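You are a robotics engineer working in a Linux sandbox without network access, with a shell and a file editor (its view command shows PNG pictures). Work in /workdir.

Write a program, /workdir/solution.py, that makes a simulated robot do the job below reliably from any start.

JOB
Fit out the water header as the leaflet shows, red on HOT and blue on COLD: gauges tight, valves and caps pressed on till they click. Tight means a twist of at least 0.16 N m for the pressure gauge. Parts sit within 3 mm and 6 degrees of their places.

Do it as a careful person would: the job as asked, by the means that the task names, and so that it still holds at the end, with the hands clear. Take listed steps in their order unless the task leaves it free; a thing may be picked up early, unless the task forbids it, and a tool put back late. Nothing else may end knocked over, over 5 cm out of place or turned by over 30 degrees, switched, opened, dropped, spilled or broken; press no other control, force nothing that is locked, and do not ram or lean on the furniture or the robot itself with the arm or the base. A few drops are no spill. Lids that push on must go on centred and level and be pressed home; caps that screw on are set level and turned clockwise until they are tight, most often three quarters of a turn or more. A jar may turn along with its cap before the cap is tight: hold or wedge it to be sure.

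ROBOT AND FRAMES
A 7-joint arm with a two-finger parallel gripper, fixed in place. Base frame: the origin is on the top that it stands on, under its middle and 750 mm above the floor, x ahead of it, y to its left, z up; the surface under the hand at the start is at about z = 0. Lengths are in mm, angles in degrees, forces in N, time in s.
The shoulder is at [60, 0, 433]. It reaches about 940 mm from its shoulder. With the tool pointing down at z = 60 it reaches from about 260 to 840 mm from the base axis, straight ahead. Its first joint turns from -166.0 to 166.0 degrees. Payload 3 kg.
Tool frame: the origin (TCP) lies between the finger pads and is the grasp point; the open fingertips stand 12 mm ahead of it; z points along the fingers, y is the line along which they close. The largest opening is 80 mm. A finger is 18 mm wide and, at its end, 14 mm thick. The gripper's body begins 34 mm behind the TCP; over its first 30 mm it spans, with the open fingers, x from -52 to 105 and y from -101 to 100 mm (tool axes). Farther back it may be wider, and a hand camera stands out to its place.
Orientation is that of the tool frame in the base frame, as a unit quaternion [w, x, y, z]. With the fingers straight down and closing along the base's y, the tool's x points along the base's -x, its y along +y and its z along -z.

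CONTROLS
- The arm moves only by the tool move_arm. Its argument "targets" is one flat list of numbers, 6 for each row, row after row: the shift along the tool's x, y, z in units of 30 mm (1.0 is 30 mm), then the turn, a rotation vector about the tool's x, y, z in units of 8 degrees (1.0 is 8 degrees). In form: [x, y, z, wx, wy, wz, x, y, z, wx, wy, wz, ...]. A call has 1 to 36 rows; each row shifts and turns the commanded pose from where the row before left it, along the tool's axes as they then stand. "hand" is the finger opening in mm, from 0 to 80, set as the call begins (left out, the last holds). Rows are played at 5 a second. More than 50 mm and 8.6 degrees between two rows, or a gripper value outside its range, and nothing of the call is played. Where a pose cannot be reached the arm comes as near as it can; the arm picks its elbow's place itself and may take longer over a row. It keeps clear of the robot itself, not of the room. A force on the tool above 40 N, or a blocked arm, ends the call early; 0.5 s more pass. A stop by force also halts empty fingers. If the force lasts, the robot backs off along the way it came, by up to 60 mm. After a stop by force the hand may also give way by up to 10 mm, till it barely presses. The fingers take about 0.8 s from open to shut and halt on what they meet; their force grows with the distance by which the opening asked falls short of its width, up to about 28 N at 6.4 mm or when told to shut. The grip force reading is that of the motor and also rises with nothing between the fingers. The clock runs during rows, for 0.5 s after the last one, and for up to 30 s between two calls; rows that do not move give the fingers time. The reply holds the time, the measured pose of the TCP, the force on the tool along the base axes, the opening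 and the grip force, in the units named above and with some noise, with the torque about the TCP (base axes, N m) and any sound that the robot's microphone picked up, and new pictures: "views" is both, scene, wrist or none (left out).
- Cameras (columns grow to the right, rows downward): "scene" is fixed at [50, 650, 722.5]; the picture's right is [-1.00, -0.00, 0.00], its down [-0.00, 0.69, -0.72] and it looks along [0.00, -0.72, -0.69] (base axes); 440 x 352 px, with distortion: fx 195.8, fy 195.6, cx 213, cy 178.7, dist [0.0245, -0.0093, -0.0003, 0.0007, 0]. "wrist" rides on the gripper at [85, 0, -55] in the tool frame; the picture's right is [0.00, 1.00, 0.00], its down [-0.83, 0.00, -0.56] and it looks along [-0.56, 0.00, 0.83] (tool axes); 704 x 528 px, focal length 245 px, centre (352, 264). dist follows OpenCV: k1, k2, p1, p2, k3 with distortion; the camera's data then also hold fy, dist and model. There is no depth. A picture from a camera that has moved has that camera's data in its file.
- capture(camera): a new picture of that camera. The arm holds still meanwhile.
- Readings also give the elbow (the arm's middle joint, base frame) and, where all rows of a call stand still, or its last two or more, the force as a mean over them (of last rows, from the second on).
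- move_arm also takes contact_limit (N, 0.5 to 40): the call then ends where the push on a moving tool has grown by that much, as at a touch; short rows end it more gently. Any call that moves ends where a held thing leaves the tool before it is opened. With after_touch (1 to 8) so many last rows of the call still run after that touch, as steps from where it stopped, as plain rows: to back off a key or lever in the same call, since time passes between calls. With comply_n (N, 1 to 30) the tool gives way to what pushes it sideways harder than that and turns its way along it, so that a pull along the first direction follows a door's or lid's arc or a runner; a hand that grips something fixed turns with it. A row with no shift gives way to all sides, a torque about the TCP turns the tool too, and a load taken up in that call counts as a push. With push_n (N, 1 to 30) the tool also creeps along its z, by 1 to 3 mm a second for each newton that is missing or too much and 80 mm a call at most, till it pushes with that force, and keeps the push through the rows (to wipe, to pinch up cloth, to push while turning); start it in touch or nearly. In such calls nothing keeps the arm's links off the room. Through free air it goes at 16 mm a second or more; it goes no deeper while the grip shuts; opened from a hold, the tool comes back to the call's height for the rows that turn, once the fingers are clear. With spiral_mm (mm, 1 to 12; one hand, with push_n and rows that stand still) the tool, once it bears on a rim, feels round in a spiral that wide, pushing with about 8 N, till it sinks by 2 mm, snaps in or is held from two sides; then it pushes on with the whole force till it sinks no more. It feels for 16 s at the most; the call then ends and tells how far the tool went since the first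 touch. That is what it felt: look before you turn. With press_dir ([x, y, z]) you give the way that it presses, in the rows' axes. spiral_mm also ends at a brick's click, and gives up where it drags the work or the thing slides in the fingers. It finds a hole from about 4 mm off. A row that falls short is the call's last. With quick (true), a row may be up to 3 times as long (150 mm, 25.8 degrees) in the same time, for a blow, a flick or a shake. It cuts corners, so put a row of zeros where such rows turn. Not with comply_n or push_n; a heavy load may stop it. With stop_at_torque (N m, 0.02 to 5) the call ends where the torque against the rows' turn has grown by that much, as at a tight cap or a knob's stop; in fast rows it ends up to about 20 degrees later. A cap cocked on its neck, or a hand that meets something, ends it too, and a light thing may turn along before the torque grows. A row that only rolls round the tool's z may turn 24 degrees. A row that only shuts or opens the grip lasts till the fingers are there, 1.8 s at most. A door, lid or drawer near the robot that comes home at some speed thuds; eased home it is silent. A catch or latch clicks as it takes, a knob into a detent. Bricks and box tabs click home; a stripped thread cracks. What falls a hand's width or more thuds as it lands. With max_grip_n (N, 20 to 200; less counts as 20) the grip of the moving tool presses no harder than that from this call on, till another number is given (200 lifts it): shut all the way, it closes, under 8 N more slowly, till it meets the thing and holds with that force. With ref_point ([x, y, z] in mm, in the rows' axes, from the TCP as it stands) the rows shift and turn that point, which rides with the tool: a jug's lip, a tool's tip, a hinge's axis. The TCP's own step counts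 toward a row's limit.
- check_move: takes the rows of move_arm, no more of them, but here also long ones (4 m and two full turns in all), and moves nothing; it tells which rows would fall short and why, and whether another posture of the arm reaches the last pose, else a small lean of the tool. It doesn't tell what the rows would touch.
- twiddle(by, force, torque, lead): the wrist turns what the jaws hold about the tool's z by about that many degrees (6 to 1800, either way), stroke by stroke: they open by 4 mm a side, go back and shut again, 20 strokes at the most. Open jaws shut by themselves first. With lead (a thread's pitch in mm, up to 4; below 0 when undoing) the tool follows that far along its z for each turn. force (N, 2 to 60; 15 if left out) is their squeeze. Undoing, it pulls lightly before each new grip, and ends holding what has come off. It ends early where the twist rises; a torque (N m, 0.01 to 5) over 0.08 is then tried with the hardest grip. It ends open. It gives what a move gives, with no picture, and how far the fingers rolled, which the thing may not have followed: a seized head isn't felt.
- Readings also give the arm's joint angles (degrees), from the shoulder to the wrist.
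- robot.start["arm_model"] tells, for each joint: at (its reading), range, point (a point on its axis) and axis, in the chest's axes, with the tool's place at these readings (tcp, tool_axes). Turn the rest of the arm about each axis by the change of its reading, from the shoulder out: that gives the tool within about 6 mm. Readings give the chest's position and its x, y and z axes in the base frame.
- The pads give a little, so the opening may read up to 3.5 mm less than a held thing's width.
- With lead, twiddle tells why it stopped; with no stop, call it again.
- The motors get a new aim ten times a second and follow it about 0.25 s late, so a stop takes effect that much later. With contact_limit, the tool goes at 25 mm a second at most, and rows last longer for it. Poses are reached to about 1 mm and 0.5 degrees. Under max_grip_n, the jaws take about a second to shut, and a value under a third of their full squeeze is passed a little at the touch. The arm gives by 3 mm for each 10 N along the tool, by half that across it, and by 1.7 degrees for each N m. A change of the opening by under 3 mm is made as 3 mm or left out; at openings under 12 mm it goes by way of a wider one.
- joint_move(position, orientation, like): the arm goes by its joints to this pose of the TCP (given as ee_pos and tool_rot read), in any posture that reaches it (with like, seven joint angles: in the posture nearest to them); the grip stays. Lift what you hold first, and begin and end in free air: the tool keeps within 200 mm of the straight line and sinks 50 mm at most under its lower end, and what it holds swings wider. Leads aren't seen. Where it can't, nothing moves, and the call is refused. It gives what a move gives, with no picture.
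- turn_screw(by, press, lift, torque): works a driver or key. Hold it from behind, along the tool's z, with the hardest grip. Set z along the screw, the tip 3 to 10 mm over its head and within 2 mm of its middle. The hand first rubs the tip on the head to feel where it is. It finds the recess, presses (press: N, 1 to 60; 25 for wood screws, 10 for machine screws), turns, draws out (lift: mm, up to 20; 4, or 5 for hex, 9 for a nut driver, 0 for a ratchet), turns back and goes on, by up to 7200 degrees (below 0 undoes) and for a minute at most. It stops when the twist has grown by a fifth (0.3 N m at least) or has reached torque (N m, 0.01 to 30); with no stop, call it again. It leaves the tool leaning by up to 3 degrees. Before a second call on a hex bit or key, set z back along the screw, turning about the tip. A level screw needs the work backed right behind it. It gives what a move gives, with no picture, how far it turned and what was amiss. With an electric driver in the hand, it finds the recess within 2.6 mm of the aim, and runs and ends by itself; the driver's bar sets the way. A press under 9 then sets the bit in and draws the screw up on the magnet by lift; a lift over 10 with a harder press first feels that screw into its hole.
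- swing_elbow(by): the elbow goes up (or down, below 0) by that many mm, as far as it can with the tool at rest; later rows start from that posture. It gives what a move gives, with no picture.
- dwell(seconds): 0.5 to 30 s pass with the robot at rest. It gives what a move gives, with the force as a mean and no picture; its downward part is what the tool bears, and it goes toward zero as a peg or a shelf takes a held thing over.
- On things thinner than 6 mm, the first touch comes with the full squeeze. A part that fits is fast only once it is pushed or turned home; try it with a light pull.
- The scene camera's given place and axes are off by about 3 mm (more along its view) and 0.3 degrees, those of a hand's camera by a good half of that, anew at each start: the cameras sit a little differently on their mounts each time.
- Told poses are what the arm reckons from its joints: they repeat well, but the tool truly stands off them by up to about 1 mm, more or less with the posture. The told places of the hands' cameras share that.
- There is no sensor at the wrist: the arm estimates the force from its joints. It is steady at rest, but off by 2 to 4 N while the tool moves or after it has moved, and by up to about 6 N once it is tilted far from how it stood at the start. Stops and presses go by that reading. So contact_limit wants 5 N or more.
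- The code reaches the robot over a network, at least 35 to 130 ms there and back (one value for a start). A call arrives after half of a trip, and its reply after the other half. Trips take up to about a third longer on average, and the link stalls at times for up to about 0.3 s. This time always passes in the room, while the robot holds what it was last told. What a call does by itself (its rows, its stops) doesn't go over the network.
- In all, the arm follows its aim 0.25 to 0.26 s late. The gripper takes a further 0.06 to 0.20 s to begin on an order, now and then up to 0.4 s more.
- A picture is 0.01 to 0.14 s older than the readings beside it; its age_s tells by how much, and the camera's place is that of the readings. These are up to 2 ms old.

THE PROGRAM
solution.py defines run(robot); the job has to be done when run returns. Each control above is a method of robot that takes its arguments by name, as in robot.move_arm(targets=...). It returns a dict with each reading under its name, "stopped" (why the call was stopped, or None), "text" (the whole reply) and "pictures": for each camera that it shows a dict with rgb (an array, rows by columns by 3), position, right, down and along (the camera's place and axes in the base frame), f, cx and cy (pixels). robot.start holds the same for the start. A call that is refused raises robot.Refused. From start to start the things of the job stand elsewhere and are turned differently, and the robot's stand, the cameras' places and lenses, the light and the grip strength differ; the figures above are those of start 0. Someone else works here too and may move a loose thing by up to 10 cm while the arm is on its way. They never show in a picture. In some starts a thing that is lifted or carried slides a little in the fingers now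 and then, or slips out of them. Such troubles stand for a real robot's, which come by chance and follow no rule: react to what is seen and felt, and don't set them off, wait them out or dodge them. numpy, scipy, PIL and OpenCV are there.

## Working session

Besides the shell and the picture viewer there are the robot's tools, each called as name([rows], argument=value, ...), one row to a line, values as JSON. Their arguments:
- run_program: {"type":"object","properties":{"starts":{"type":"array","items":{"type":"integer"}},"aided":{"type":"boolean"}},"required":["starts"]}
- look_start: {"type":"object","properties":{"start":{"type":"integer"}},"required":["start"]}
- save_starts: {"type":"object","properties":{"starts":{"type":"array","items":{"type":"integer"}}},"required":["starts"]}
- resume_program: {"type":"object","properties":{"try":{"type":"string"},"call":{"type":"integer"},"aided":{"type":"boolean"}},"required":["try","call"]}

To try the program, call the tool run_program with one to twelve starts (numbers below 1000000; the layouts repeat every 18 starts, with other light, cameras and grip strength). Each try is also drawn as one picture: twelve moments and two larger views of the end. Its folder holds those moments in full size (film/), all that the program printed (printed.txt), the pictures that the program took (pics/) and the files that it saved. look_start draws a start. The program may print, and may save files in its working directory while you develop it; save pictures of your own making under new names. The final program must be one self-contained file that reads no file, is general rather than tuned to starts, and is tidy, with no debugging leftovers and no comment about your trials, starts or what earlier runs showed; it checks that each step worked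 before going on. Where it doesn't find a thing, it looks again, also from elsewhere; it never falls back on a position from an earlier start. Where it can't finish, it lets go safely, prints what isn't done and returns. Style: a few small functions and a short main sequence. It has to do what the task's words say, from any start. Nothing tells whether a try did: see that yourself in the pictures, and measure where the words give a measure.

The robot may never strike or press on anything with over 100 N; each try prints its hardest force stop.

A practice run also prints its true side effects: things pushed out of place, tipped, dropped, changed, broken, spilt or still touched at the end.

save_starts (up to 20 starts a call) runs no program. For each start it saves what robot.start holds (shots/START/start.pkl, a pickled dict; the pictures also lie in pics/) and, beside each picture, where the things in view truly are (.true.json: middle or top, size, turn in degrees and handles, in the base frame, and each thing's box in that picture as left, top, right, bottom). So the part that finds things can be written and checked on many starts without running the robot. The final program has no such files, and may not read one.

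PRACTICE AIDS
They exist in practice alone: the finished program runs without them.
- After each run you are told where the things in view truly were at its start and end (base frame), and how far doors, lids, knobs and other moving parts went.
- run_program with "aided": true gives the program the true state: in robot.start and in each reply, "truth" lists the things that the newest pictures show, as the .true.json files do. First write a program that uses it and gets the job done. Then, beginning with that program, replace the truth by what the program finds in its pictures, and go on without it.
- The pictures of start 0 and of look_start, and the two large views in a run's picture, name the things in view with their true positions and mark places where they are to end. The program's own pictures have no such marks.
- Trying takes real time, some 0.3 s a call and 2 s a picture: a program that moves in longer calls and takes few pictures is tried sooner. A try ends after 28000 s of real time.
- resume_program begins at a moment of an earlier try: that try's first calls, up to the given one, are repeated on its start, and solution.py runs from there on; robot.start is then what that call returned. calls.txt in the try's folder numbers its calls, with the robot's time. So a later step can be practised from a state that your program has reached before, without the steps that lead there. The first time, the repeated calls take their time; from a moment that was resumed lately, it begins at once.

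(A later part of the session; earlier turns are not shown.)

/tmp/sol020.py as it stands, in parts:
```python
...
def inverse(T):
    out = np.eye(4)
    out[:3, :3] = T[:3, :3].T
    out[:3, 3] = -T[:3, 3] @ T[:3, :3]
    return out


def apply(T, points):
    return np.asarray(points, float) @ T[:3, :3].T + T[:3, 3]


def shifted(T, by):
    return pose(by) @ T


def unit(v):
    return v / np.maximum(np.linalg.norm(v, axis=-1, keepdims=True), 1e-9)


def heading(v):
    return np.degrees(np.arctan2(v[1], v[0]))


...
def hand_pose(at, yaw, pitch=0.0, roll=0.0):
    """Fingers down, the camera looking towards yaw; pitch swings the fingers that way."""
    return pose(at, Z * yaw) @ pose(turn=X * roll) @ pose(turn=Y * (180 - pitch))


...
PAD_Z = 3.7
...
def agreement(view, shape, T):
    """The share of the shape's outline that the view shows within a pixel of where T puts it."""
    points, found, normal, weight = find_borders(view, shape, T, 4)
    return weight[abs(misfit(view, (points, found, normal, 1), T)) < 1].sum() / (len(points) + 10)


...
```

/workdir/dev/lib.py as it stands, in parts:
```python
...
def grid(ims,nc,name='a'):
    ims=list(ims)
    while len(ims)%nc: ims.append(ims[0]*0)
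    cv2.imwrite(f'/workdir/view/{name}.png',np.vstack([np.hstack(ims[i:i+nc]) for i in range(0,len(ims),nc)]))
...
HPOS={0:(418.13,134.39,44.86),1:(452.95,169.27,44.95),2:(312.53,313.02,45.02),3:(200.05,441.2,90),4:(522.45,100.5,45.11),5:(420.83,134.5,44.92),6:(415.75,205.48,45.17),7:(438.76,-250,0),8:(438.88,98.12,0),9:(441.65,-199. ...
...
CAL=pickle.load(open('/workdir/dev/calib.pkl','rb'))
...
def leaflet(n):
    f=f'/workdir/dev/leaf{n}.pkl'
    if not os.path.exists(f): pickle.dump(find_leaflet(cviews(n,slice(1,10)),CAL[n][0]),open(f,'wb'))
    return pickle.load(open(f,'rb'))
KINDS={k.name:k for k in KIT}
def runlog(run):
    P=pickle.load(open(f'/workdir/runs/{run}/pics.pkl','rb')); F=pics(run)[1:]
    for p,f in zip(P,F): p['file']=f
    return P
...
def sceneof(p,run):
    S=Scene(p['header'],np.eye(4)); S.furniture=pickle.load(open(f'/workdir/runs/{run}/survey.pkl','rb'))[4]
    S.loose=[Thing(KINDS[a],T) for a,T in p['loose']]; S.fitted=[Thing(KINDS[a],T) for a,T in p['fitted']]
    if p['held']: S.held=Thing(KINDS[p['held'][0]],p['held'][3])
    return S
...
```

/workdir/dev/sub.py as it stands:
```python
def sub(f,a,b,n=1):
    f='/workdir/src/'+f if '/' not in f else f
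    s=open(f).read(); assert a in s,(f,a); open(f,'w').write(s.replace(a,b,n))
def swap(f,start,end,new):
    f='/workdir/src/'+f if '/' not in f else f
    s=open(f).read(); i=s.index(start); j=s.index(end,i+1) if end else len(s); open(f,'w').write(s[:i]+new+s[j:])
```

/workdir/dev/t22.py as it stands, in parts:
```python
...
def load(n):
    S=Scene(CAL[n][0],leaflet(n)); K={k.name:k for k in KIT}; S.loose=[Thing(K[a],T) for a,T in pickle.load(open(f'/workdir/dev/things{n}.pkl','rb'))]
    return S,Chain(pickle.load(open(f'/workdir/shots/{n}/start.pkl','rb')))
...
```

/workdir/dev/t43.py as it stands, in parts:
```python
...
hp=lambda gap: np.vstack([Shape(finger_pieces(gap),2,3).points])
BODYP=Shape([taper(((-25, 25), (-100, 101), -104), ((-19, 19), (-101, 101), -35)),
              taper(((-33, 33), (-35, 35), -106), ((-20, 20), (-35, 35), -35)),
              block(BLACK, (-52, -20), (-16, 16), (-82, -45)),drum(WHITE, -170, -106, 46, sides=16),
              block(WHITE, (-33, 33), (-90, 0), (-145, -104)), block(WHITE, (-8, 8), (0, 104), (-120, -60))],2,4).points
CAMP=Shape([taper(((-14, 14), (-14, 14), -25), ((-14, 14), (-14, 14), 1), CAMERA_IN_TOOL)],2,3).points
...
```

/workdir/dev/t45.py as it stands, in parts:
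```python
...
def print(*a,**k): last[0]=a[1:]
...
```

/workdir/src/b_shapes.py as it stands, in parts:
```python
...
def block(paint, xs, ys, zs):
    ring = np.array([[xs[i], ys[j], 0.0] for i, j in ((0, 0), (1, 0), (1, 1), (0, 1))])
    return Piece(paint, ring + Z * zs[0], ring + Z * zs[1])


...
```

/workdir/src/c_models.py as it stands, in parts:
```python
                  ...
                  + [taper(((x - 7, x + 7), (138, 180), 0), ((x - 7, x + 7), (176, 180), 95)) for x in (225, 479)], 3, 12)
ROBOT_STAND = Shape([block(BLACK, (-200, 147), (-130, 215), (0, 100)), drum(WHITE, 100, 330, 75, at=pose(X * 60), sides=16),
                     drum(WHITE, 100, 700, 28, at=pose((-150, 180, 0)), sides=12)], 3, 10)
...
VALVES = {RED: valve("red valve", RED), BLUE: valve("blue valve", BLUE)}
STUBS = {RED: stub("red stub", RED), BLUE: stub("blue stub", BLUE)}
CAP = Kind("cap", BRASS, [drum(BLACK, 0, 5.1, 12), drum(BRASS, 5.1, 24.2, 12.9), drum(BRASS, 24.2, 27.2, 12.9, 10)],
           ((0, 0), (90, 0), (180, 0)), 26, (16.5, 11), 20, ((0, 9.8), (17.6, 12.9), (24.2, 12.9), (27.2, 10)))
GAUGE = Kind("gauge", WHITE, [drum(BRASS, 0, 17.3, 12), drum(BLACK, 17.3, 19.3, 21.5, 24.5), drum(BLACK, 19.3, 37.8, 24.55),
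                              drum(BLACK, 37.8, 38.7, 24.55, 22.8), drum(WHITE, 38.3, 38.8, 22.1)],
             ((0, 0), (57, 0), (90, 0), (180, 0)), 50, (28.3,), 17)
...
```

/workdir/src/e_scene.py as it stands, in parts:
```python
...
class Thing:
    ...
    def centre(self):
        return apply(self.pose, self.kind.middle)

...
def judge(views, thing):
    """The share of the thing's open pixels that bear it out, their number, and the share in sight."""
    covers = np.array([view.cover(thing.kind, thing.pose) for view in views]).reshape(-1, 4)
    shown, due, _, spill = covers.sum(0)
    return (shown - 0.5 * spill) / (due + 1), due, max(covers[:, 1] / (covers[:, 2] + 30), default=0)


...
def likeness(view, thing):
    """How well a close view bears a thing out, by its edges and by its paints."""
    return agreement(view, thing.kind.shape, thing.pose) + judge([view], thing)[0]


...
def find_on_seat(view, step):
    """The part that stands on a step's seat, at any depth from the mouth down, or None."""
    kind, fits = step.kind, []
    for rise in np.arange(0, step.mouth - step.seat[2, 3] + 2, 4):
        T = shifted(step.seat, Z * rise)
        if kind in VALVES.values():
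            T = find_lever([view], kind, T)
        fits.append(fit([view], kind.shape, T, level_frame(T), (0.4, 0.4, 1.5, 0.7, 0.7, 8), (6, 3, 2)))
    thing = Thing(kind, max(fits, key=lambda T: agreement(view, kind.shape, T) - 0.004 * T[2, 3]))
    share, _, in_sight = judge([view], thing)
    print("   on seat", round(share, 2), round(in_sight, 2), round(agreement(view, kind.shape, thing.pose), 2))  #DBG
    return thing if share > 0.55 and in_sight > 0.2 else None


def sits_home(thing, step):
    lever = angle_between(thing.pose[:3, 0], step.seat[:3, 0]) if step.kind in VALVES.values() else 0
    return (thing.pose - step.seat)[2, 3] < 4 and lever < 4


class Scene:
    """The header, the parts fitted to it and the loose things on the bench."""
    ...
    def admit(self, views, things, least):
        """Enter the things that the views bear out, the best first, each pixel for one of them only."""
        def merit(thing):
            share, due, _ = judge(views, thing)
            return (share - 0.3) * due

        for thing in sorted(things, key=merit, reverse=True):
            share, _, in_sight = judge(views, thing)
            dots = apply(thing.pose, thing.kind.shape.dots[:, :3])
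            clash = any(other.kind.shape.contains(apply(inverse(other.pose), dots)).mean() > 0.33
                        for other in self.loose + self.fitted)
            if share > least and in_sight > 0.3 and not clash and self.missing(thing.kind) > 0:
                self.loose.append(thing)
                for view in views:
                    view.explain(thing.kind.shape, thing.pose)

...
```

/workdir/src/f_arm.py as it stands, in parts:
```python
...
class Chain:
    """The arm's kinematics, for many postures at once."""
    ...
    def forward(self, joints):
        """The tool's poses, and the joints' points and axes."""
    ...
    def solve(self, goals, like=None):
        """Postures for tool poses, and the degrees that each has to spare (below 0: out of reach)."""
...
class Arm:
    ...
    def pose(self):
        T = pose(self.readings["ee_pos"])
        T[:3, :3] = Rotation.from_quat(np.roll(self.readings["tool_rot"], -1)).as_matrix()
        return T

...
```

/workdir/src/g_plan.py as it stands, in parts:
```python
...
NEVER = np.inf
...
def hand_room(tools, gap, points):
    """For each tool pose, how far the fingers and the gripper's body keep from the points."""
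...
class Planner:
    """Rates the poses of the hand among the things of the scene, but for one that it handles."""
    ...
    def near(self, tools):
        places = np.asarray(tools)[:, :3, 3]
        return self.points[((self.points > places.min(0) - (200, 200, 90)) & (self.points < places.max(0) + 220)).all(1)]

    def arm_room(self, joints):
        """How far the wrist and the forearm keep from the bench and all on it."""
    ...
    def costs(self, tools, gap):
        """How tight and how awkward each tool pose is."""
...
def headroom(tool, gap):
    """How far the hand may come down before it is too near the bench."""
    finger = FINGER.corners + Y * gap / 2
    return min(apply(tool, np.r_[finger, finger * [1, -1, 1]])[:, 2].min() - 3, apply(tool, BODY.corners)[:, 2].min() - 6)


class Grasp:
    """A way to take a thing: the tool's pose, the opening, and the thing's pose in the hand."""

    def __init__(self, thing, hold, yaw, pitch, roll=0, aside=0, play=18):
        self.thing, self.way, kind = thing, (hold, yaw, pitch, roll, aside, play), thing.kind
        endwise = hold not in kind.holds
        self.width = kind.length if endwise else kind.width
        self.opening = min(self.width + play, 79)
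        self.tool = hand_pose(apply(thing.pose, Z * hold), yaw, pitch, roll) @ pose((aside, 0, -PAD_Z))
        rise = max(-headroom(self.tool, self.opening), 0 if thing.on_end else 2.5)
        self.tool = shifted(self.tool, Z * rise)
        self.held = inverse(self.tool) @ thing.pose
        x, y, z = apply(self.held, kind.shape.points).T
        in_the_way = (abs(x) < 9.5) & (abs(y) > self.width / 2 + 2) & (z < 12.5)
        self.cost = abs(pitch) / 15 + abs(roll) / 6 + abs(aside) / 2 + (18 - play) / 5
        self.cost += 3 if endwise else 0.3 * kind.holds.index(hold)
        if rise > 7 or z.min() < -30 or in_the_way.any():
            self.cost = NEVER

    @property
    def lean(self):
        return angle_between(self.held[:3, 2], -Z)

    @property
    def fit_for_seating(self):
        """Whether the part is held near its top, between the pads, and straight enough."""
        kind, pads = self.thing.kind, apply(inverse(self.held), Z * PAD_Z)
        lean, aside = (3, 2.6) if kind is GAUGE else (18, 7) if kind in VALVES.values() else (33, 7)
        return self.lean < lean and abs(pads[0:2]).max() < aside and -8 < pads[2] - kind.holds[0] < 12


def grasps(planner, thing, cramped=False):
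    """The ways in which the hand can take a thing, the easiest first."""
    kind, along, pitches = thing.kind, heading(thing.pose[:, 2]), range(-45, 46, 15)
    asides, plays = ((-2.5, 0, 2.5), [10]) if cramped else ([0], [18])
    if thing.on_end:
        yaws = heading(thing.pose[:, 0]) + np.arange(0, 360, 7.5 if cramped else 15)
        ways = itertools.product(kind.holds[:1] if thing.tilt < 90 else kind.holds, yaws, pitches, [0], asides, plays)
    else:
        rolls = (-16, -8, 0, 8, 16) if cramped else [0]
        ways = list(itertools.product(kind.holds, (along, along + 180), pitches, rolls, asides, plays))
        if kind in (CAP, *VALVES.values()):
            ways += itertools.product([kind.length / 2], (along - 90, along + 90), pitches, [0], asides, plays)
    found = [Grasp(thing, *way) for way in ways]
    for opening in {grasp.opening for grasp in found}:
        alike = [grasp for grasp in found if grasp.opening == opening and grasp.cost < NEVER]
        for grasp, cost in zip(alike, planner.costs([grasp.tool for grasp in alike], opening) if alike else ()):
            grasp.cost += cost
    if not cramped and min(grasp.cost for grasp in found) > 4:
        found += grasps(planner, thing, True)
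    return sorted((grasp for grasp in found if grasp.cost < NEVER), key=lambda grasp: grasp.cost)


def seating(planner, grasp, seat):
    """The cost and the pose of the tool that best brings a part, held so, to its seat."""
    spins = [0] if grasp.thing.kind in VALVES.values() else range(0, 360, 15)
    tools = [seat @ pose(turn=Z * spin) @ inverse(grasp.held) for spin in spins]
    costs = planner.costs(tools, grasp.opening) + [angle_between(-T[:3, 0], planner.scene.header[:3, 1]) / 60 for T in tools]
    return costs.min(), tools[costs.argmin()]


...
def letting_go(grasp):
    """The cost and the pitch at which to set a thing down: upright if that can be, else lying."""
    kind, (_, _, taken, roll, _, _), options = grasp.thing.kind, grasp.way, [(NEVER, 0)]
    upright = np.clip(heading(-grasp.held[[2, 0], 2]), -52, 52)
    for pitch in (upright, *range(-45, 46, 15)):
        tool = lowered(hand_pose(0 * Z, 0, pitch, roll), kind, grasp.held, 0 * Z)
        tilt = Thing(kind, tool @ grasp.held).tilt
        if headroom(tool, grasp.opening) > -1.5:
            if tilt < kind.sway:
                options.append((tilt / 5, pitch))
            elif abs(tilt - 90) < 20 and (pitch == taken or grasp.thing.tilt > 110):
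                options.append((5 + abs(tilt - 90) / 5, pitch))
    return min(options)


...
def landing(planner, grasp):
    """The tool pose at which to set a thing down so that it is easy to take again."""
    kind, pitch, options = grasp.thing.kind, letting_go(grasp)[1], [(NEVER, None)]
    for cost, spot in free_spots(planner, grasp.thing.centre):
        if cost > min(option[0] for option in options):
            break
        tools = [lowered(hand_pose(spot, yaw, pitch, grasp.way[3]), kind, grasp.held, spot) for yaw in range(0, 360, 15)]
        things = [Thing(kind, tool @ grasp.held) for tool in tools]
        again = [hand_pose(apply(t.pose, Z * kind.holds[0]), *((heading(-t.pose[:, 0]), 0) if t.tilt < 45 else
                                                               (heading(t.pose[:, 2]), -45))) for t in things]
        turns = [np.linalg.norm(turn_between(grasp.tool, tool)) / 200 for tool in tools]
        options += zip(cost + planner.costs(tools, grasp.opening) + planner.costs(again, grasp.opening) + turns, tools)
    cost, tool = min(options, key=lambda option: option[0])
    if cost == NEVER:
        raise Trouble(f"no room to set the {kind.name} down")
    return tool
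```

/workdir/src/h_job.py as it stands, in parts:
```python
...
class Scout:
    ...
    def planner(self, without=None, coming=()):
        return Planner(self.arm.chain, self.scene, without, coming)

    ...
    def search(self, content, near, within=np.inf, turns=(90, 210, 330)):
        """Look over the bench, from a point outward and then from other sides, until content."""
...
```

View /workdir/view/a.png

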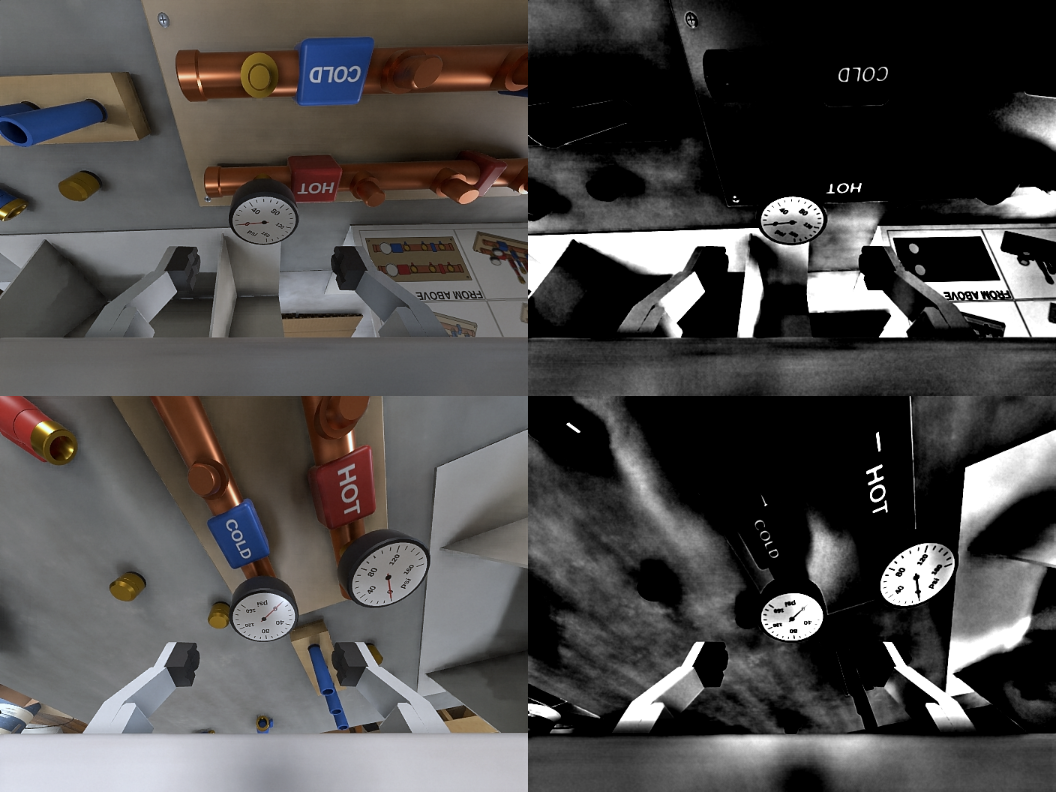

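```bash
cd /workdir && python3 - <<'E'
exec(open('/workdir/dev/sub.py').read())
sub('e_scene.py','''    share, _, in_sight = judge([view], thing)
    print("   on seat", round(share, 2), round(in_sight, 2), round(agreement(view, kind.shape, thing.pose), 2))  #DBG
    return thing if share > 0.55 and in_sight > 0.2 else None''','''    print("   on seat", round(judge([view], thing)[0], 2), round(judge([view], thing)[2], 2), round(agreement(view, kind.shape, thing.pose), 2))  #DBG
    return thing if likeness(view, thing) > 0.95 else None''')
sub('e_scene.py','< 4 and lever < 4','< 4 and lever < 3.5')
sub('e_scene.py','''            share, _, in_sight = judge(views, thing)
            dots =''','''            share, _, in_sight = judge(views, thing)
            if 0.4 < share <= least and any(agreement(view, thing.kind.shape, thing.pose) > 0.75 for view in views):
                share = 1
            dots =''')
sub('c_models.py','block(BLACK, (-200, 147), (-130, 215), (0, 100))','block(BLACK, (-204, 151), (-134, 219), (0, 104))')
swap('g_plan.py','class Grasp:','    @property\n    def lean','''class Grasp:
    """A way to take a thing: the tool's pose, the opening, and the thing's pose in the hand.
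    Pads that come at it with a skew turn it as they shut."""

    def __init__(self, thing, hold, yaw, pitch, roll=0, aside=0, play=18, skew=0):
        self.thing, self.way, kind = thing, (hold, yaw, pitch, roll, aside, play, skew), thing.kind
        self.pitch, self.roll, self.skew, endwise = pitch, roll, skew, hold not in kind.holds
        self.width = kind.length if endwise else kind.width
        self.opening = min(self.width + play, 79)
        pads = apply(thing.pose, Z * hold)
        square = hand_pose(pads, yaw, pitch, roll) @ pose((aside, 0, -PAD_Z))
        tool = pose(pads, skew * unit(np.cross(thing.pose[:3, 2], square[:3, 1]))) @ shifted(square, -pads)
        rise = max(-headroom(tool, self.opening), 0 if thing.on_end else 2.5)
        self.tool, self.held = shifted(tool, Z * rise), inverse(shifted(square, Z * rise)) @ thing.pose
        self.cost = abs(pitch) / 15 + abs(roll) / 6 + abs(aside) / 2 + max(18 - play, 0) / 5 + abs(skew) / 3
        self.cost += 3 if endwise else 0.3 * kind.holds.index(hold)
        for T, half in ((self.held, self.width / 2 + 2), (inverse(self.tool) @ thing.pose, self.opening / 2 - 2)):
            x, y, z = apply(T, kind.shape.points).T
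            if rise > 7 or z.min() < -30 or ((abs(x) < 9.5) & (abs(y) > half) & (z < 12.5)).any():
                self.cost = NEVER

''')
sub('g_plan.py','return self.lean < lean and abs(pads[0:2]).max() < aside and -8 < pads[2] - kind.holds[0] < 12','return not self.skew and self.lean < lean and abs(pads[:2]).max() < aside and -8 < pads[2] - kind.holds[0] < 12')
swap('g_plan.py','def grasps(','def seating(','''def ways_to_take(thing):
    """Lists of arguments for Grasp: the plain ones, those for cramped places, and the last resorts."""
    kind, along, pitches = thing.kind, heading(thing.pose[:, 2]), range(-45, 46, 15)
    product, skews = itertools.product, (-28, -14, 14, 28)
    if thing.on_end:
        holds, yaws = kind.holds[:1] if thing.tilt < 90 else kind.holds, heading(thing.pose[:, 0]) + np.arange(0, 360, 7.5)
        return (product(holds, yaws[::2], pitches), product(holds, yaws, pitches, [0], (-2.5, 0, 2.5), [10]),
                product(holds, yaws[::2], pitches, [0], [0], [20], () if kind in STUBS.values() else skews))
    across = kind.holds, (along, along + 180), pitches
    endwise = [kind.length / 2] * (kind in (CAP, *VALVES.values())), (along - 90, along + 90), pitches
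    return ([*product(*across), *product(*endwise)],
            [*product(*across, range(-16, 17, 8), (-2.5, 0, 2.5), [10]), *product(*endwise, [0], (-2.5, 0, 2.5), [10])],
            product(*across, (-10, 0, 10), [0], [24], skews))


def grasps(planner, thing):
    """The ways in which the hand can take a thing, the easiest first."""
    found = []
    for ways, enough in zip(ways_to_take(thing), (4, 11, NEVER)):
        fresh = [grasp for way in ways if (grasp := Grasp(thing, *way)).cost < NEVER]
        for opening in {grasp.opening for grasp in fresh}:
            batch = [grasp for grasp in fresh if grasp.opening == opening]
            for grasp, cost in zip(batch, planner.costs([grasp.tool for grasp in batch], opening)):
                grasp.cost += cost
        found += [grasp for grasp in fresh if grasp.cost < NEVER]
        if any(grasp.cost < enough for grasp in found):
            break
    return sorted(found, key=lambda grasp: grasp.cost)


''')
sub('g_plan.py','''    kind, (_, _, taken, roll, _, _), options = grasp.thing.kind, grasp.way, [(NEVER, 0)]''','''    kind, options = grasp.thing.kind, [(NEVER, 0)]''')
sub('g_plan.py','hand_pose(0 * Z, 0, pitch, roll)','hand_pose(0 * Z, 0, pitch, grasp.roll)')
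sub('g_plan.py','(pitch == taken or','(pitch == grasp.pitch or')
sub('g_plan.py','hand_pose(spot, yaw, pitch, grasp.way[3])','hand_pose(spot, yaw, pitch, grasp.roll)')
E
cat dev/t19.py; OMP_NUM_THREADS=1 python3 dev/t19.py '(2,8)' 2>&1 | cut -c1-200
```

```text
exec(open('/workdir/dev/lib.py').read())
import time
for n in eval(sys.argv[1]):
    f=f'/workdir/dev/things{n}.pkl'
    S=Scene(CAL[n][0],leaflet(n))
    if not os.path.exists(f):
        S.update(cviews(n,slice(1,10))); pickle.dump([(t.kind.name,t.pose) for t in S.loose],open(f,'wb'))
    K={k.name:k for k in KIT}; S.loose=[Thing(K[a],T) for a,T in pickle.load(open(f,'rb'))]
    C=Chain(pickle.load(open(f'/workdir/shots/{n}/start.pkl','rb')))
    h=Handler.__new__(Handler); h.scene=S; h.failed=[]; h.parked=[]; h.arm=type('A',(),{'chain':C})
    ST=steps(S.header)
    t0=time.time(); out=[]
    for t in S.loose:
        if t.kind is RACK: continue
        turn=max(i for i,s in enumerate(ST) if s.kind is t.kind)
        o=h.options(t,ST[turn].seat); later=h.options(t,None,[Thing(s.kind,s.seat) for s in ST[:turn]])
        c=o[0][0]-(8 if t.tilt>45 else 0) if o else 99
        cl=later[0][0] if later else 99
        if c>6 or cl>14: out.append(f'{t.kind.name} h{apply(inverse(S.header),t.centre)[:2].round()} r{np.linalg.norm(t.centre[:2]-[60,0]):.0f}'+(f' c{o[0][0]:.0f} p{o[0][1].way[2]} w{o[0][1].width:.0f} {"D" if o[0][2] else ""}' if o else ' NONE')+f' L{cl:.0f}')
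    print(n,len(S.loose),[t.centre[2].round() for t in S.loose if 'stub' in t.kind.name and t.centre[2]<44],round(time.time()-t0,1),' | '.join(out))
2 22 [] 23.9 red valve h[ -13. -155.] r249 c36 p0 w25  L36 | red valve h[-228.   80.] r548 c17 p15 w25  L17 | blue valve h[280.  66.] r521 c18 p0 w25  L17 | cap h[ 125. -188.] r225 c7 p-30 w26 D L8 | 
8 22 [] 24.0 blue valve h[ 288. -313.] r201 c16 p-45 w57  L16 | cap h[ -52. -106.] r312 NONE L99 | cap h[  15. -105.] r287 c10 p15 w26 D L23 | cap h[ 170. -184.] r208 c8 p-45 w26  L11 | cap h[ -42. -1
```

```bash
cd /workdir && cat > dev/t44.py <<'E'
exec(open('/workdir/dev/lib.py').read())
run='027_start2'; P=runlog(run); 
ch=Chain(pickle.load(open('shots/2/start.pkl','rb')))
p=P[12]; S=sceneof(p,run)
v=min([t for t in S.loose if t.kind is VALVES[RED]],key=lambda t:np.linalg.norm(t.centre-[191,206,0]))
pl=Planner(ch,S,v); al=heading(v.pose[:,2])
for g in grasps(pl,v)[:10]:
    f,b=hand_room([g.tool],g.opening,pl.near([g.tool]))
    q,sp=ch.solve([g.tool,shifted(g.tool,Z*70),shifted(g.tool,Z*150)])
    print(np.round(g.way),round(g.cost,1),f,b,pl.arm_room(q[:1]),sp,q[0].round(),letting_go(g))
print(ch.low,ch.high)
E
OMP_NUM_THREADS=1 python3 dev/t44.py; (OMP_NUM_THREADS=1 python3 dev/t19.py 'range(0,9)' > /tmp/a.txt & OMP_NUM_THREADS=1 python3 dev/t19.py 'range(9,18)' > /tmp/b.txt; wait); cat /tmp/a.txt /tmp/b.txt
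```

```text
[ 28.  72. -30.   0.  -2.  10.   0.] 15.1 [1.7] [10.] [54.73] [22.41 16.21 12.1 ] [ 64.  37.  -3. 152. -10.  21.  -1.] (np.float64(5.010983051053256), -30)
[ 48. 342. -15. -10.   0.  24. -14.] 18.4 [10.8] [3.] [76.88] [13.69  9.29  2.69] [ 38.  38.  14. 160.   4.   0.  52.] (np.float64(5.010983051053259), -15)
[ 50. 342. -15. -10.   0.  24. -14.] 18.7 [9.6] [3.] [76.05] [13.63  9.28  2.63] [ 38.  38.  14. 160.   4.   0.  52.] (np.float64(5.010983051053259), -15)
[ 52. 342. -15. -10.   0.  24. -14.] 19.0 [8.9] [3.] [75.22] [13.57  9.28  2.56] [ 38.  38.  14. 160.   4.   0.  52.] (np.float64(5.010983051053259), -15)
[ 28.  72. -15.   0.  -2.  10.   0.] 23.9 [1.7] [3.98] [68.52] [13.83  6.88  1.94] [ 66.  38.  -4. 160.   1.  -3. -11.] (np.float64(5.010983051053256), -15)
[  5. 162.   0.  10.   0.  24.  28.] 25.6 [14.98] [4.72] [44.49] [12.04  4.49 -0.61] [  60.   39.   -3.  162.    4.  -11. -136.] (np.float64(5.010983051053256), 0)
[-164.  -99. -164.    6. -164.  -33. -209.] [164.  99. 164. 174. 164. 179. 119.]
0 22 [] 18.7 cap h[-153.   -8.] r340 c6 p0 w26 D L14 | red stub h[-276. -118.] r259 c8 p-30 w16 D L9 | red stub h[-227. -126.] r233 c11 p-45 w16  L11
1 22 [np.float64(40.0), np.float64(40.0), np.float64(40.0)] 17.1 cap h[ -68. -148.] r265 c11 p-15 w26 D L16
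2 22 [] 24.7 red valve h[ -13. -155.] r249 c36 p0 w25  L36 | red valve h[-228.   80.] r548 c17 p15 w25  L17 | blue valve h[280.  66.] r521 c18 p0 w25  L17 | cap h[ 125. -188.] r225 c7 p-30 w26 D L8 | cap h[-153.   58.] r495 c13 p0 w26 D L20
3 22 [] 11.6 gauge h[-461. -156.] r429 NONE L99
4 22 [np.float64(40.0), np.float64(40.0), np.float64(40.0)] 13.1 red valve h[-271.   72.] r471 c19 p-15 w25  L19 | cap h[-152. -210.] r216 c8 p-45 w26  L8 | gauge h[-312. -165.] r240 c8 p-45 w50  L8 | gauge h[470. -37.] r813 c7 p-30 w50  L7
5 22 [] 17.9 red valve h[-296. -101.] r283 c17 p-45 w25  L17 | cap h[162. -99.] r405 c8 p15 w26 D L14 | cap h[ 46. -98.] r323 c12 p0 w26 D L99 | cap h[-186. -104.] r245 c12 p-30 w26 D L17 | cap h[-212.   74.] r425 c7 p-15 w26 D L11 | cap h[361.  63.] r662 c7 p15 w26 D L10 | cap h[-424. -243.] r286 c8 p-45 w26  L8 | gauge h[ -98. -113.] r242 c15 p30 w50  L15
6 22 [] 13.9 red valve h[  30. -146.] r287 c15 p-30 w25  L15 | red valve h[-244.   76.] r492 c15 p-15 w25  L15 | red valve h[-242. -114.] r313 c14 p-15 w25  L14 | cap h[ -62. -120.] r281 c10 p0 w26 D L17 | cap h[ -32. -242.] r173 c11 p-45 w26  L11 | cap h[193. -98.] r425 c7 p0 w26 D L16
7 22 [np.float64(40.0), np.float64(40.0)] 12.1 red valve h[-267.   63.] r443 c21 p-15 w57  L21 | blue valve h[ -14. -152.] r327 c14 p0 w25  L15 | gauge h[-309. -156.] r231 c8 p-45 w50  L8
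8 22 [] 24.4 blue valve h[ 288. -313.] r201 c16 p-45 w57  L16 | cap h[ -52. -106.] r312 NONE L99 | cap h[  15. -105.] r287 c10 p15 w26 D L23 | cap h[ 170. -184.] r208 c8 p-45 w26  L11 | cap h[ -42. -186.] r239 c12 p-30 w26 D L15 | cap h[  49. -239.] r149 c12 p-45 w26  L19 | cap h[ 174. -234.] r164 c18 p-45 w26  L18
9 21 [np.float64(40.0), np.float64(40.0)] 14.0 red valve h[-115. -142.] r253 c16 p-30 w25  L16 | red valve h[-183.   80.] r461 c19 p0 w25  L19 | blue valve h[  80. -113.] r387 c16 p0 w57  L17 | cap h[-372. -227.] r231 c8 p-45 w26  L8 | red valve h[-285.   82.] r470 c15 p0 w57  L15
10 22 [] 25.7 red valve h[-183.   69.] r531 c16 p-15 w25  L17 | cap h[ 103. -152.] r228 c8 p-30 w26 D L16 | cap h[  17. -156.] r240 c7 p-30 w26 D L13 | gauge h[ 211. -142.] r264 c8 p-30 w50  L8
11 22 [np.float64(40.0), np.float64(40.0), np.float64(40.0)] 17.0 red valve h[ -24. -133.] r297 c19 p-15 w57  L19 | cap h[ 179. -100.] r451 c9 p0 w26 D L16 | cap h[ -76. -214.] r201 c11 p-45 w26  L12 | cap h[ -91. -155.] r252 c7 p-30 w26 D L13 | gauge h[-302. -167.] r272 c11 p-30 w50  L11
12 22 [np.float64(40.0), np.float64(40.0), np.float64(40.0)] 15.4 red valve h[ -40. -169.] r220 c15 p-30 w25  L15 | red valve h[-276.   87.] r500 c16 p-15 w57  L16 | blue valve h[554.  69.] r793 c17 p15 w25  L17 | cap h[ -33. -251.] r145 c18 p-45 w26  L19 | cap h[-212. -235.] r184 c11 p-45 w26  L11 | gauge h[-264. -136.] r295 c7 p-30 w50  L7
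13 20 [np.float64(40.0), np.float64(40.0)] 10.2 red valve h[-201.   82.] r483 c14 p-15 w25  L14 | gauge h[409.  74.] r816 c8 p-30 w50  L9
14 22 [np.float64(40.0), np.float64(40.0), np.float64(40.0)] 12.5 red valve h[ -94. -119.] r301 c14 p-15 w25  L14 | red valve h[-206.   89.] r486 c18 p0 w57  L18 | red valve h[-318.  102.] r511 c17 p-15 w57  L17 | cap h[-316. -174.] r248 c14 p-30 w26 D L14 | gauge h[-142. -203.] r205 c9 p-45 w50  L9
15 22 [np.float64(40.0), np.float64(40.0), np.float64(40.0)] 14.0 red valve h[ -82. -113.] r275 c30 p0 w57  L30 | red valve h[ -41. -216.] r197 c14 p-45 w25  L14 | red valve h[-182.   68.] r449 c15 p0 w25  L15 | blue valve h[ 151. -134.] r389 c13 p0 w57  L14 | cap h[-202. -153.] r233 c7 p-30 w26 D L8
16 22 [] 15.4 red valve h[-104. -171.] r176 c25 p-45 w25  L25 | blue valve h[281.  80.] r578 c21 p0 w25  L21 | cap h[  77. -129.] r286 c6 p-15 w26 D L9 | cap h[  66. -252.] r198 c8 p-45 w26  L8
17 21 [np.float64(40.0), np.float64(40.0)] 11.5 red valve h[ -41. -114.] r337 c15 p-45 w25  L15 | red valve h[-114. -207.] r220 c16 p-45 w57  L16 | cap h[-157.   52.] r441 c4 p0 w26 D L20 | gauge h[ 551. -116.] r842 c10 p-30 w50  L10
```

```bash
cd /workdir && cat > dev/t47.py <<'E'
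exec(open('/workdir/dev/t43.py').read().split('for G,q,t in D')[0])
run='027_start2'; P=runlog(run); p=P[46]; S=sceneof(p,run)
v=min([t for t in S.loose if t.kind is VALVES[RED]],key=lambda t:np.linalg.norm(t.centre-[191,206,0]))
g=Grasp(v,28.5,71.85,-30,0,-2.5,10)
for z in (130,120,110,105,100,90,85,70,50,20):
    T=shifted(g.tool,Z*(z-g.tool[2,3]))
    print(z,[tp.query(apply(T,Q))[0].min().round(1) for Q in (hp(44),hp(67),hp(80),BODYP,CAMP)], 'col',[tc.query(apply(T,Q))[0].min().round(1) for Q in (hp(67),BODYP,CAMP)])
import re
for G,q,t in D:
    m=re.search(r'short: row (\d+)',t); r=int(m.group(1)) if m else 37
    if r==1: continue
    z=170-5*(r-2) if r<37 else -5
    path=[shifted(G,Z*h) for h in np.arange(170,z,-5)]
    ok=[min(tp.query(apply(T,Q))[0].min() for T in path).round(1) for Q in (hp(44),hp(80),BODYP,CAMP)]
    if min(ok)<14: print(r,ok,[tp.query(apply(shifted(G,Z*z),Q))[0].min().round(1) for Q in (hp(44),hp(80),BODYP,CAMP)] if r<37 else '')
E
OMP_NUM_THREADS=1 python3 dev/t47.py | sed 's/np.float64//g'
```

```text
130 [(23.3), (21.0), (21.0), (68.0), (119.4)] col [(156.8), (171.2), (115.1)]
120 [(15.9), (12.4), (12.4), (59.4), (109.5)] col [(156.8), (171.2), (115.1)]
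110 [(10.1), (3.7), (3.7), (50.7), (99.6)] col [(156.7), (171.2), (115.1)]
105 [(9.3), (1.1), (1.3), (46.4), (94.7)] col [(156.7), (171.2), (115.1)]
100 [(9.2), (1.3), (1.2), (42.1), (89.8)] col [(156.8), (171.2), (115.1)]
90 [(9.1), (0.6), (0.3), (33.4), (80.0)] col [(157.5), (171.2), (115.1)]
85 [(9.1), (1.2), (1.1), (29.1), (75.1)] col [(158.1), (171.2), (115.1)]
70 [(10.9), (5.8), (5.8), (18.1), (60.5)] col [(160.7), (171.2), (115.1)]
50 [(15.2), (15.0), (16.0), (14.9), (41.5)] col [(166.4), (171.4), (115.1)]
20 [(29.6), (29.6), (29.8), (20.2), (17.7)] col [(178.6), (175.8), (115.2)]
37 [(43.2), (40.9), (0.3), (107.7)] 
23 [(26.9), (19.5), (1.6), (115.1)] [(25.9), (18.1), (0.6), (111.4)]
37 [(23.8), (21.3), (29.4), (12.2)] 
34 [(42.9), (52.8), (39.6), (4.6)] [(56.5), (66.0), (40.1), (0.3)]
21 [(5.4), (1.8), (11.3), (103.0)] [(1.3), (0.6), (6.3), (98.4)]
34 [(46.0), (48.6), (47.5), (4.6)] [(57.6), (62.0), (48.0), (0.3)]
29 [(87.7), (93.3), (72.9), (6.3)] [(88.7), (94.9), (72.0), (1.4)]
25 [(21.0), (5.5), (3.4), (108.4)] [(20.4), (6.6), (0.8), (108.4)]
37 [(12.0), (0.3), (9.8), (108.3)] 
28 [(49.6), (41.7), (1.0), (117.7)] [(49.6), (41.8), (0.4), (115.2)]
26 [(38.8), (22.2), (0.4), (100.9)] [(38.7), (22.2), (0.7), (97.5)]
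23 [(32.1), (22.3), (1.4), (120.0)] [(31.4), (21.2), (0.5), (116.5)]
19 [(3.6), (0.4), (21.7), (109.0)] [(3.0), (0.5), (16.8), (104.2)]
37 [(18.4), (12.3), (23.0), (125.4)] 
37 [(8.7), (2.3), (8.6), (118.5)] 
22 [(36.0), (20.1), (6.3), (121.5)] [(34.6), (18.5), (1.3), (117.8)]
37 [(13.4), (10.0), (36.1), (33.4)] 
24 [(42.1), (24.1), (1.0), (116.0)] [(42.1), (24.1), (1.0), (112.5)]
25 [(37.2), (19.5), (8.9), (83.8)] [(36.6), (18.7), (3.9), (80.9)]
37 [(43.3), (40.1), (46.3), (8.3)] 
37 [(59.9), (42.7), (7.9), (69.2)] 
37 [(30.3), (17.4), (1.1), (121.4)] 
22 [(27.3), (10.3), (6.3), (107.7)] [(26.6), (8.7), (1.4), (103.5)]
37 [(17.1), (7.7), (4.3), (23.5)] 
23 [(21.5), (6.9), (1.7), (94.3)] [(21.5), (6.9), (0.6), (89.6)]
30 [(56.0), (39.4), (0.6), (120.0)] [(56.0), (39.4), (0.6), (118.2)]
26 [(45.4), (29.7), (4.0), (123.3)] [(45.0), (29.2), (0.5), (121.2)]
37 [(62.8), (44.9), (10.2), (90.5)] 
24 [(17.2), (1.2), (5.8), (87.4)] [(16.8), (0.7), (0.8), (83.3)]
37 [(24.1), (15.5), (4.8), (8.1)] 
17 [(7.0), (5.2), (31.3), (44.3)] [(2.7), (0.9), (26.3), (44.1)]
24 [(7.8), (0.3), (6.4), (103.3)] [(7.8), (0.3), (2.0), (103.3)]
22 [(6.9), (0.2), (6.3), (99.2)] [(4.6), (0.4), (1.3), (94.7)]
25 [(26.4), (11.8), (2.0), (107.2)] [(25.7), (11.2), (0.5), (107.2)]
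25 [(43.1), (25.6), (8.9), (58.7)] [(42.8), (25.2), (3.9), (57.6)]
37 [(33.0), (23.1), (8.7), (9.9)] 
37 [(48.3), (32.3), (0.5), (50.9)] 
22 [(5.6), (0.2), (23.9), (68.2)] [(3.0), (0.3), (18.9), (63.4)]
37 [(45.8), (30.4), (2.8), (57.5)] 
23 [(48.1), (30.1), (1.3), (85.4)] [(47.9), (29.9), (1.0), (85.4)]
37 [(78.2), (61.9), (3.7), (70.0)] 
37 [(51.6), (36.8), (6.9), (44.2)] 
23 [(40.5), (24.1), (1.4), (107.1)] [(39.2), (22.7), (0.6), (102.9)]
37 [(83.4), (68.6), (0.7), (135.4)] 
```

```bash
cd /workdir && cat > dev/t48.py <<'E'
exec(open('/workdir/dev/lib.py').read())
n=3
S=Scene(CAL[n][0],leaflet(n)); S.loose=[Thing(KINDS[a],T) for a,T in pickle.load(open(f'/workdir/dev/things{n}.pkl','rb'))]
ch=Chain(pickle.load(open(f'/workdir/shots/{n}/start.pkl','rb')))
for t in S.loose: print(t.kind.name,t.centre.round())
v=min([t for t in S.loose if t.kind is GAUGE],key=lambda t:t.centre[0])
pl=Planner(ch,S,v)
res=[]
for yaw,pitch in itertools.product(range(0,360,30),(-45,-30,0,30,45)):
    g=Grasp(v,28.3,yaw,pitch)
    if g.cost==NEVER: continue
    f,b=hand_room([g.tool],g.opening,pl.near([g.tool]))
    q,sp=ch.solve([g.tool,shifted(g.tool,Z*70),shifted(g.tool,Z*150)])
    res.append((pl.arm_room(q[:1])[0].round(),yaw,pitch,f,b,sp,q[0].round(),ch.forward(q[:1])[1][0,[3,5]].round().tolist()))
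for r in sorted(res,key=lambda r:-r[0])[:12]: print(*r)
E
OMP_NUM_THREADS=1 python3 dev/t48.py; ls runs | grep start3
```

```text
red valve [262. 269.  14.]
red valve [ 19. 413.  11.]
red valve [-217.  399.   15.]
blue valve [526. 176.  14.]
blue valve [676. 325.  15.]
blue valve [787. 247.  14.]
cap [333. 310.  14.]
cap [495. 317.  14.]
cap [526. 250.  14.]
cap [562. 310.  14.]
cap [-76. 395.  14.]
cap [-128.  371.   14.]
gauge [561. 524.  19.]
gauge [-261.  284.   19.]
rack [ 62. 295.  12.]
rack [519. 439.  12.]
red stub [108. 277.  45.]
red stub [ 15. 314.  45.]
red stub [ 62. 295.  45.]
blue stub [470. 449.  45.]
blue stub [519. 439.  45.]
blue stub [568. 429.  45.]
-11.0 120 -45 [23.23] [24.] [30.58 30.45 30.4 ] [133.  51.   1. 109.  10.  65.   6.] [[-145.0, 215.0, 569.0], [-296.0, 365.0, 239.0]]
-12.0 90 -45 [23.23] [23.] [37.93 37.38 37.15] [126.  48.   3. 115.  29.  58.  14.] [[-114.0, 232.0, 582.0], [-240.0, 373.0, 238.0]]
-14.0 150 -45 [21.26] [10.83] [22.41 22.49 22.52] [142.  51.  -1. 108.  -6.  66.  -4.] [[-173.0, 186.0, 568.0], [-339.0, 323.0, 239.0]]
-18.0 60 -45 [23.74] [18.] [42.55 41.27 38.81] [121.  45.   5. 124.  54.  48.  15.] [[-92.0, 236.0, 599.0], [-196.0, 350.0, 237.0]]
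-18.0 180 -45 [24.] [24.] [14.76 15.17 15.35] [149.  49.  -2. 113. -24.  60. -12.] [[-189.0, 152.0, 579.0], [-349.0, 266.0, 238.0]]
-24.0 210 -45 [18.94] [14.] [ 9.27 10.37 10.86] [155.  46.  -4. 122. -47.  50. -16.] [[-194.0, 127.0, 595.0], [-326.0, 220.0, 237.0]]
-35.0 30 -45 [14.37] [-8.85] [41.95 34.99 28.65] [122.  42.   5. 132.  89.  42.   9.] [[-91.0, 228.0, 611.0], [-178.0, 317.0, 239.0]]
-35.0 30 -30 [15.] [-12.8] [29.57 31.98 26.78] [ 85.  54.  40. 141.  23.  -3.  59.] [[34.0, 296.0, 569.0], [-165.0, 252.0, 233.0]]
-35.0 210 30 [15.] [-13.] [29.58 31.98 26.79] [  85.   54.   40.  141.   23.   -3. -121.] [[34.0, 296.0, 569.0], [-165.0, 252.0, 233.0]]
-39.0 240 -45 [13.43] [-12.] [ 8.63 10.45 11.35] [155.  43.  -5. 130. -80.  42. -11.] [[-187.0, 121.0, 609.0], [-291.0, 200.0, 238.0]]
-43.0 0 -45 [15.2] [-21.57] [-6.34 -6.07 23.24] [ 81.  67.  26. 143. -39. -35. 125.] [[73.0, 322.0, 488.0], [-76.0, 213.0, 141.0]]
-47.0 90 30 [23.58] [-5.2] [-16.28 -27.33 -13.68] [180.  54. -20. 144.  33. -25.  48.] [[-240.0, 27.0, 558.0], [-195.0, 128.0, 181.0]]
008_start3
009_start3
```

look_start(start=3)

```text
time_s: 0.0
ee_pos: [366.5, 331.0, 367.2]
tool_rot: [0.0, 0.0, 1.0, 0.0]
wrist_force: [0.0, 0.0, 0.0]
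wrist_torque: [0.0, 0.0, 0.0]
finger_gap: 79.9
finger_force: 0.1
joint angles: [44.4, -11.7, 2.8, 142.0, 0.7, 49.8, 46.6]
elbow: [69.0, 14.0, 758.9]
chest position: [-0.0, 0.0, 432.8]
chest axes: [[1.0, -0.0002, 0.0], [0.0002, 1.0, 0.0], [0.0, 0.0, 1.0]]
pictures: runs/029_start3/pics/000_scene.png, runs/029_start3/pics/000_wrist.png
```

View /workdir/runs/029_start3/pics/000_scene.png

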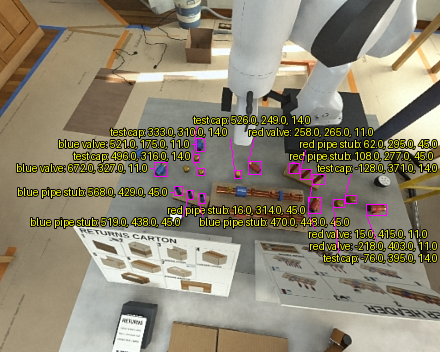

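```bash
cd /workdir && cat > dev/t49.py <<'E'
exec(open('/workdir/dev/lib.py').read())
ims=[]
for n in (3,5,0,7,2,8):
    s=pickle.load(open(f'shots/{n}/start.pkl','rb')); p=s['pictures']['scene']
    im=cv2.resize(p['rgb'][:,:,::-1].copy(),(440,352))
    R=np.array([p['right'],p['down'],p['along']]); k=440/p['rgb'].shape[1]
    pts=np.array([[-150,180,z] for z in range(100,700,25)],float); c=(pts-p['position'])@R.T
    for q in c[c[:,2]>10]: cv2.circle(im,(int((p['cx']+p['f']*q[0]/q[2])*k),int((p['cy']+p['f']*q[1]/q[2])*k)),2,(0,255,0),-1)
    cv2.putText(im,f"{n} {np.round(p['position'])}",(5,15),0,.5,(0,255,255),1); ims.append(im)
grid(ims,3)
for n in range(18): print(n,np.round(pickle.load(open(f'shots/{n}/start.pkl','rb'))['pictures']['scene']['position']),HPOS[n])
E
OMP_NUM_THREADS=1 python3 dev/t49.py
```

```text
0 [ 50. 650. 722.] (418.13, 134.39, 44.86)
1 [ 400. -500.  723.] (452.95, 169.27, 44.95)
2 [400. 500. 722.] (312.53, 313.02, 45.02)
3 [400. 650. 722.] (200.05, 441.2, 90)
4 [ 400. -500.  722.] (522.45, 100.5, 45.11)
5 [ 50. 500. 563.] (420.83, 134.5, 44.92)
6 [ 400. -500.  723.] (415.75, 205.48, 45.17)
7 [ 400. -650.  562.] (438.76, -250, 0)
8 [  50. -650.  722.] (438.88, 98.12, 0)
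9 [220. 500. 562.] (441.65, -199.56, 0.19)
10 [  50. -500.  722.] (437.24, 98.88, 0)
11 [400. 650. 722.] (454.71, 169.43, 45)
12 [  50. -500.  722.] (439.88, -99.74, 0.09)
13 [400. 650. 563.] (517.67, 97.64, 44.82)
14 [ 220. -650.  723.] (486.81, 133.72, 45.06)
15 [ 400. -650.  722.] (440.51, -150.51, 0)
16 [ 400. -500.  723.] (380.13, 169.5, 45.11)
17 [ 220. -500.  723.] (441.1, -248.65, 0.22)
```

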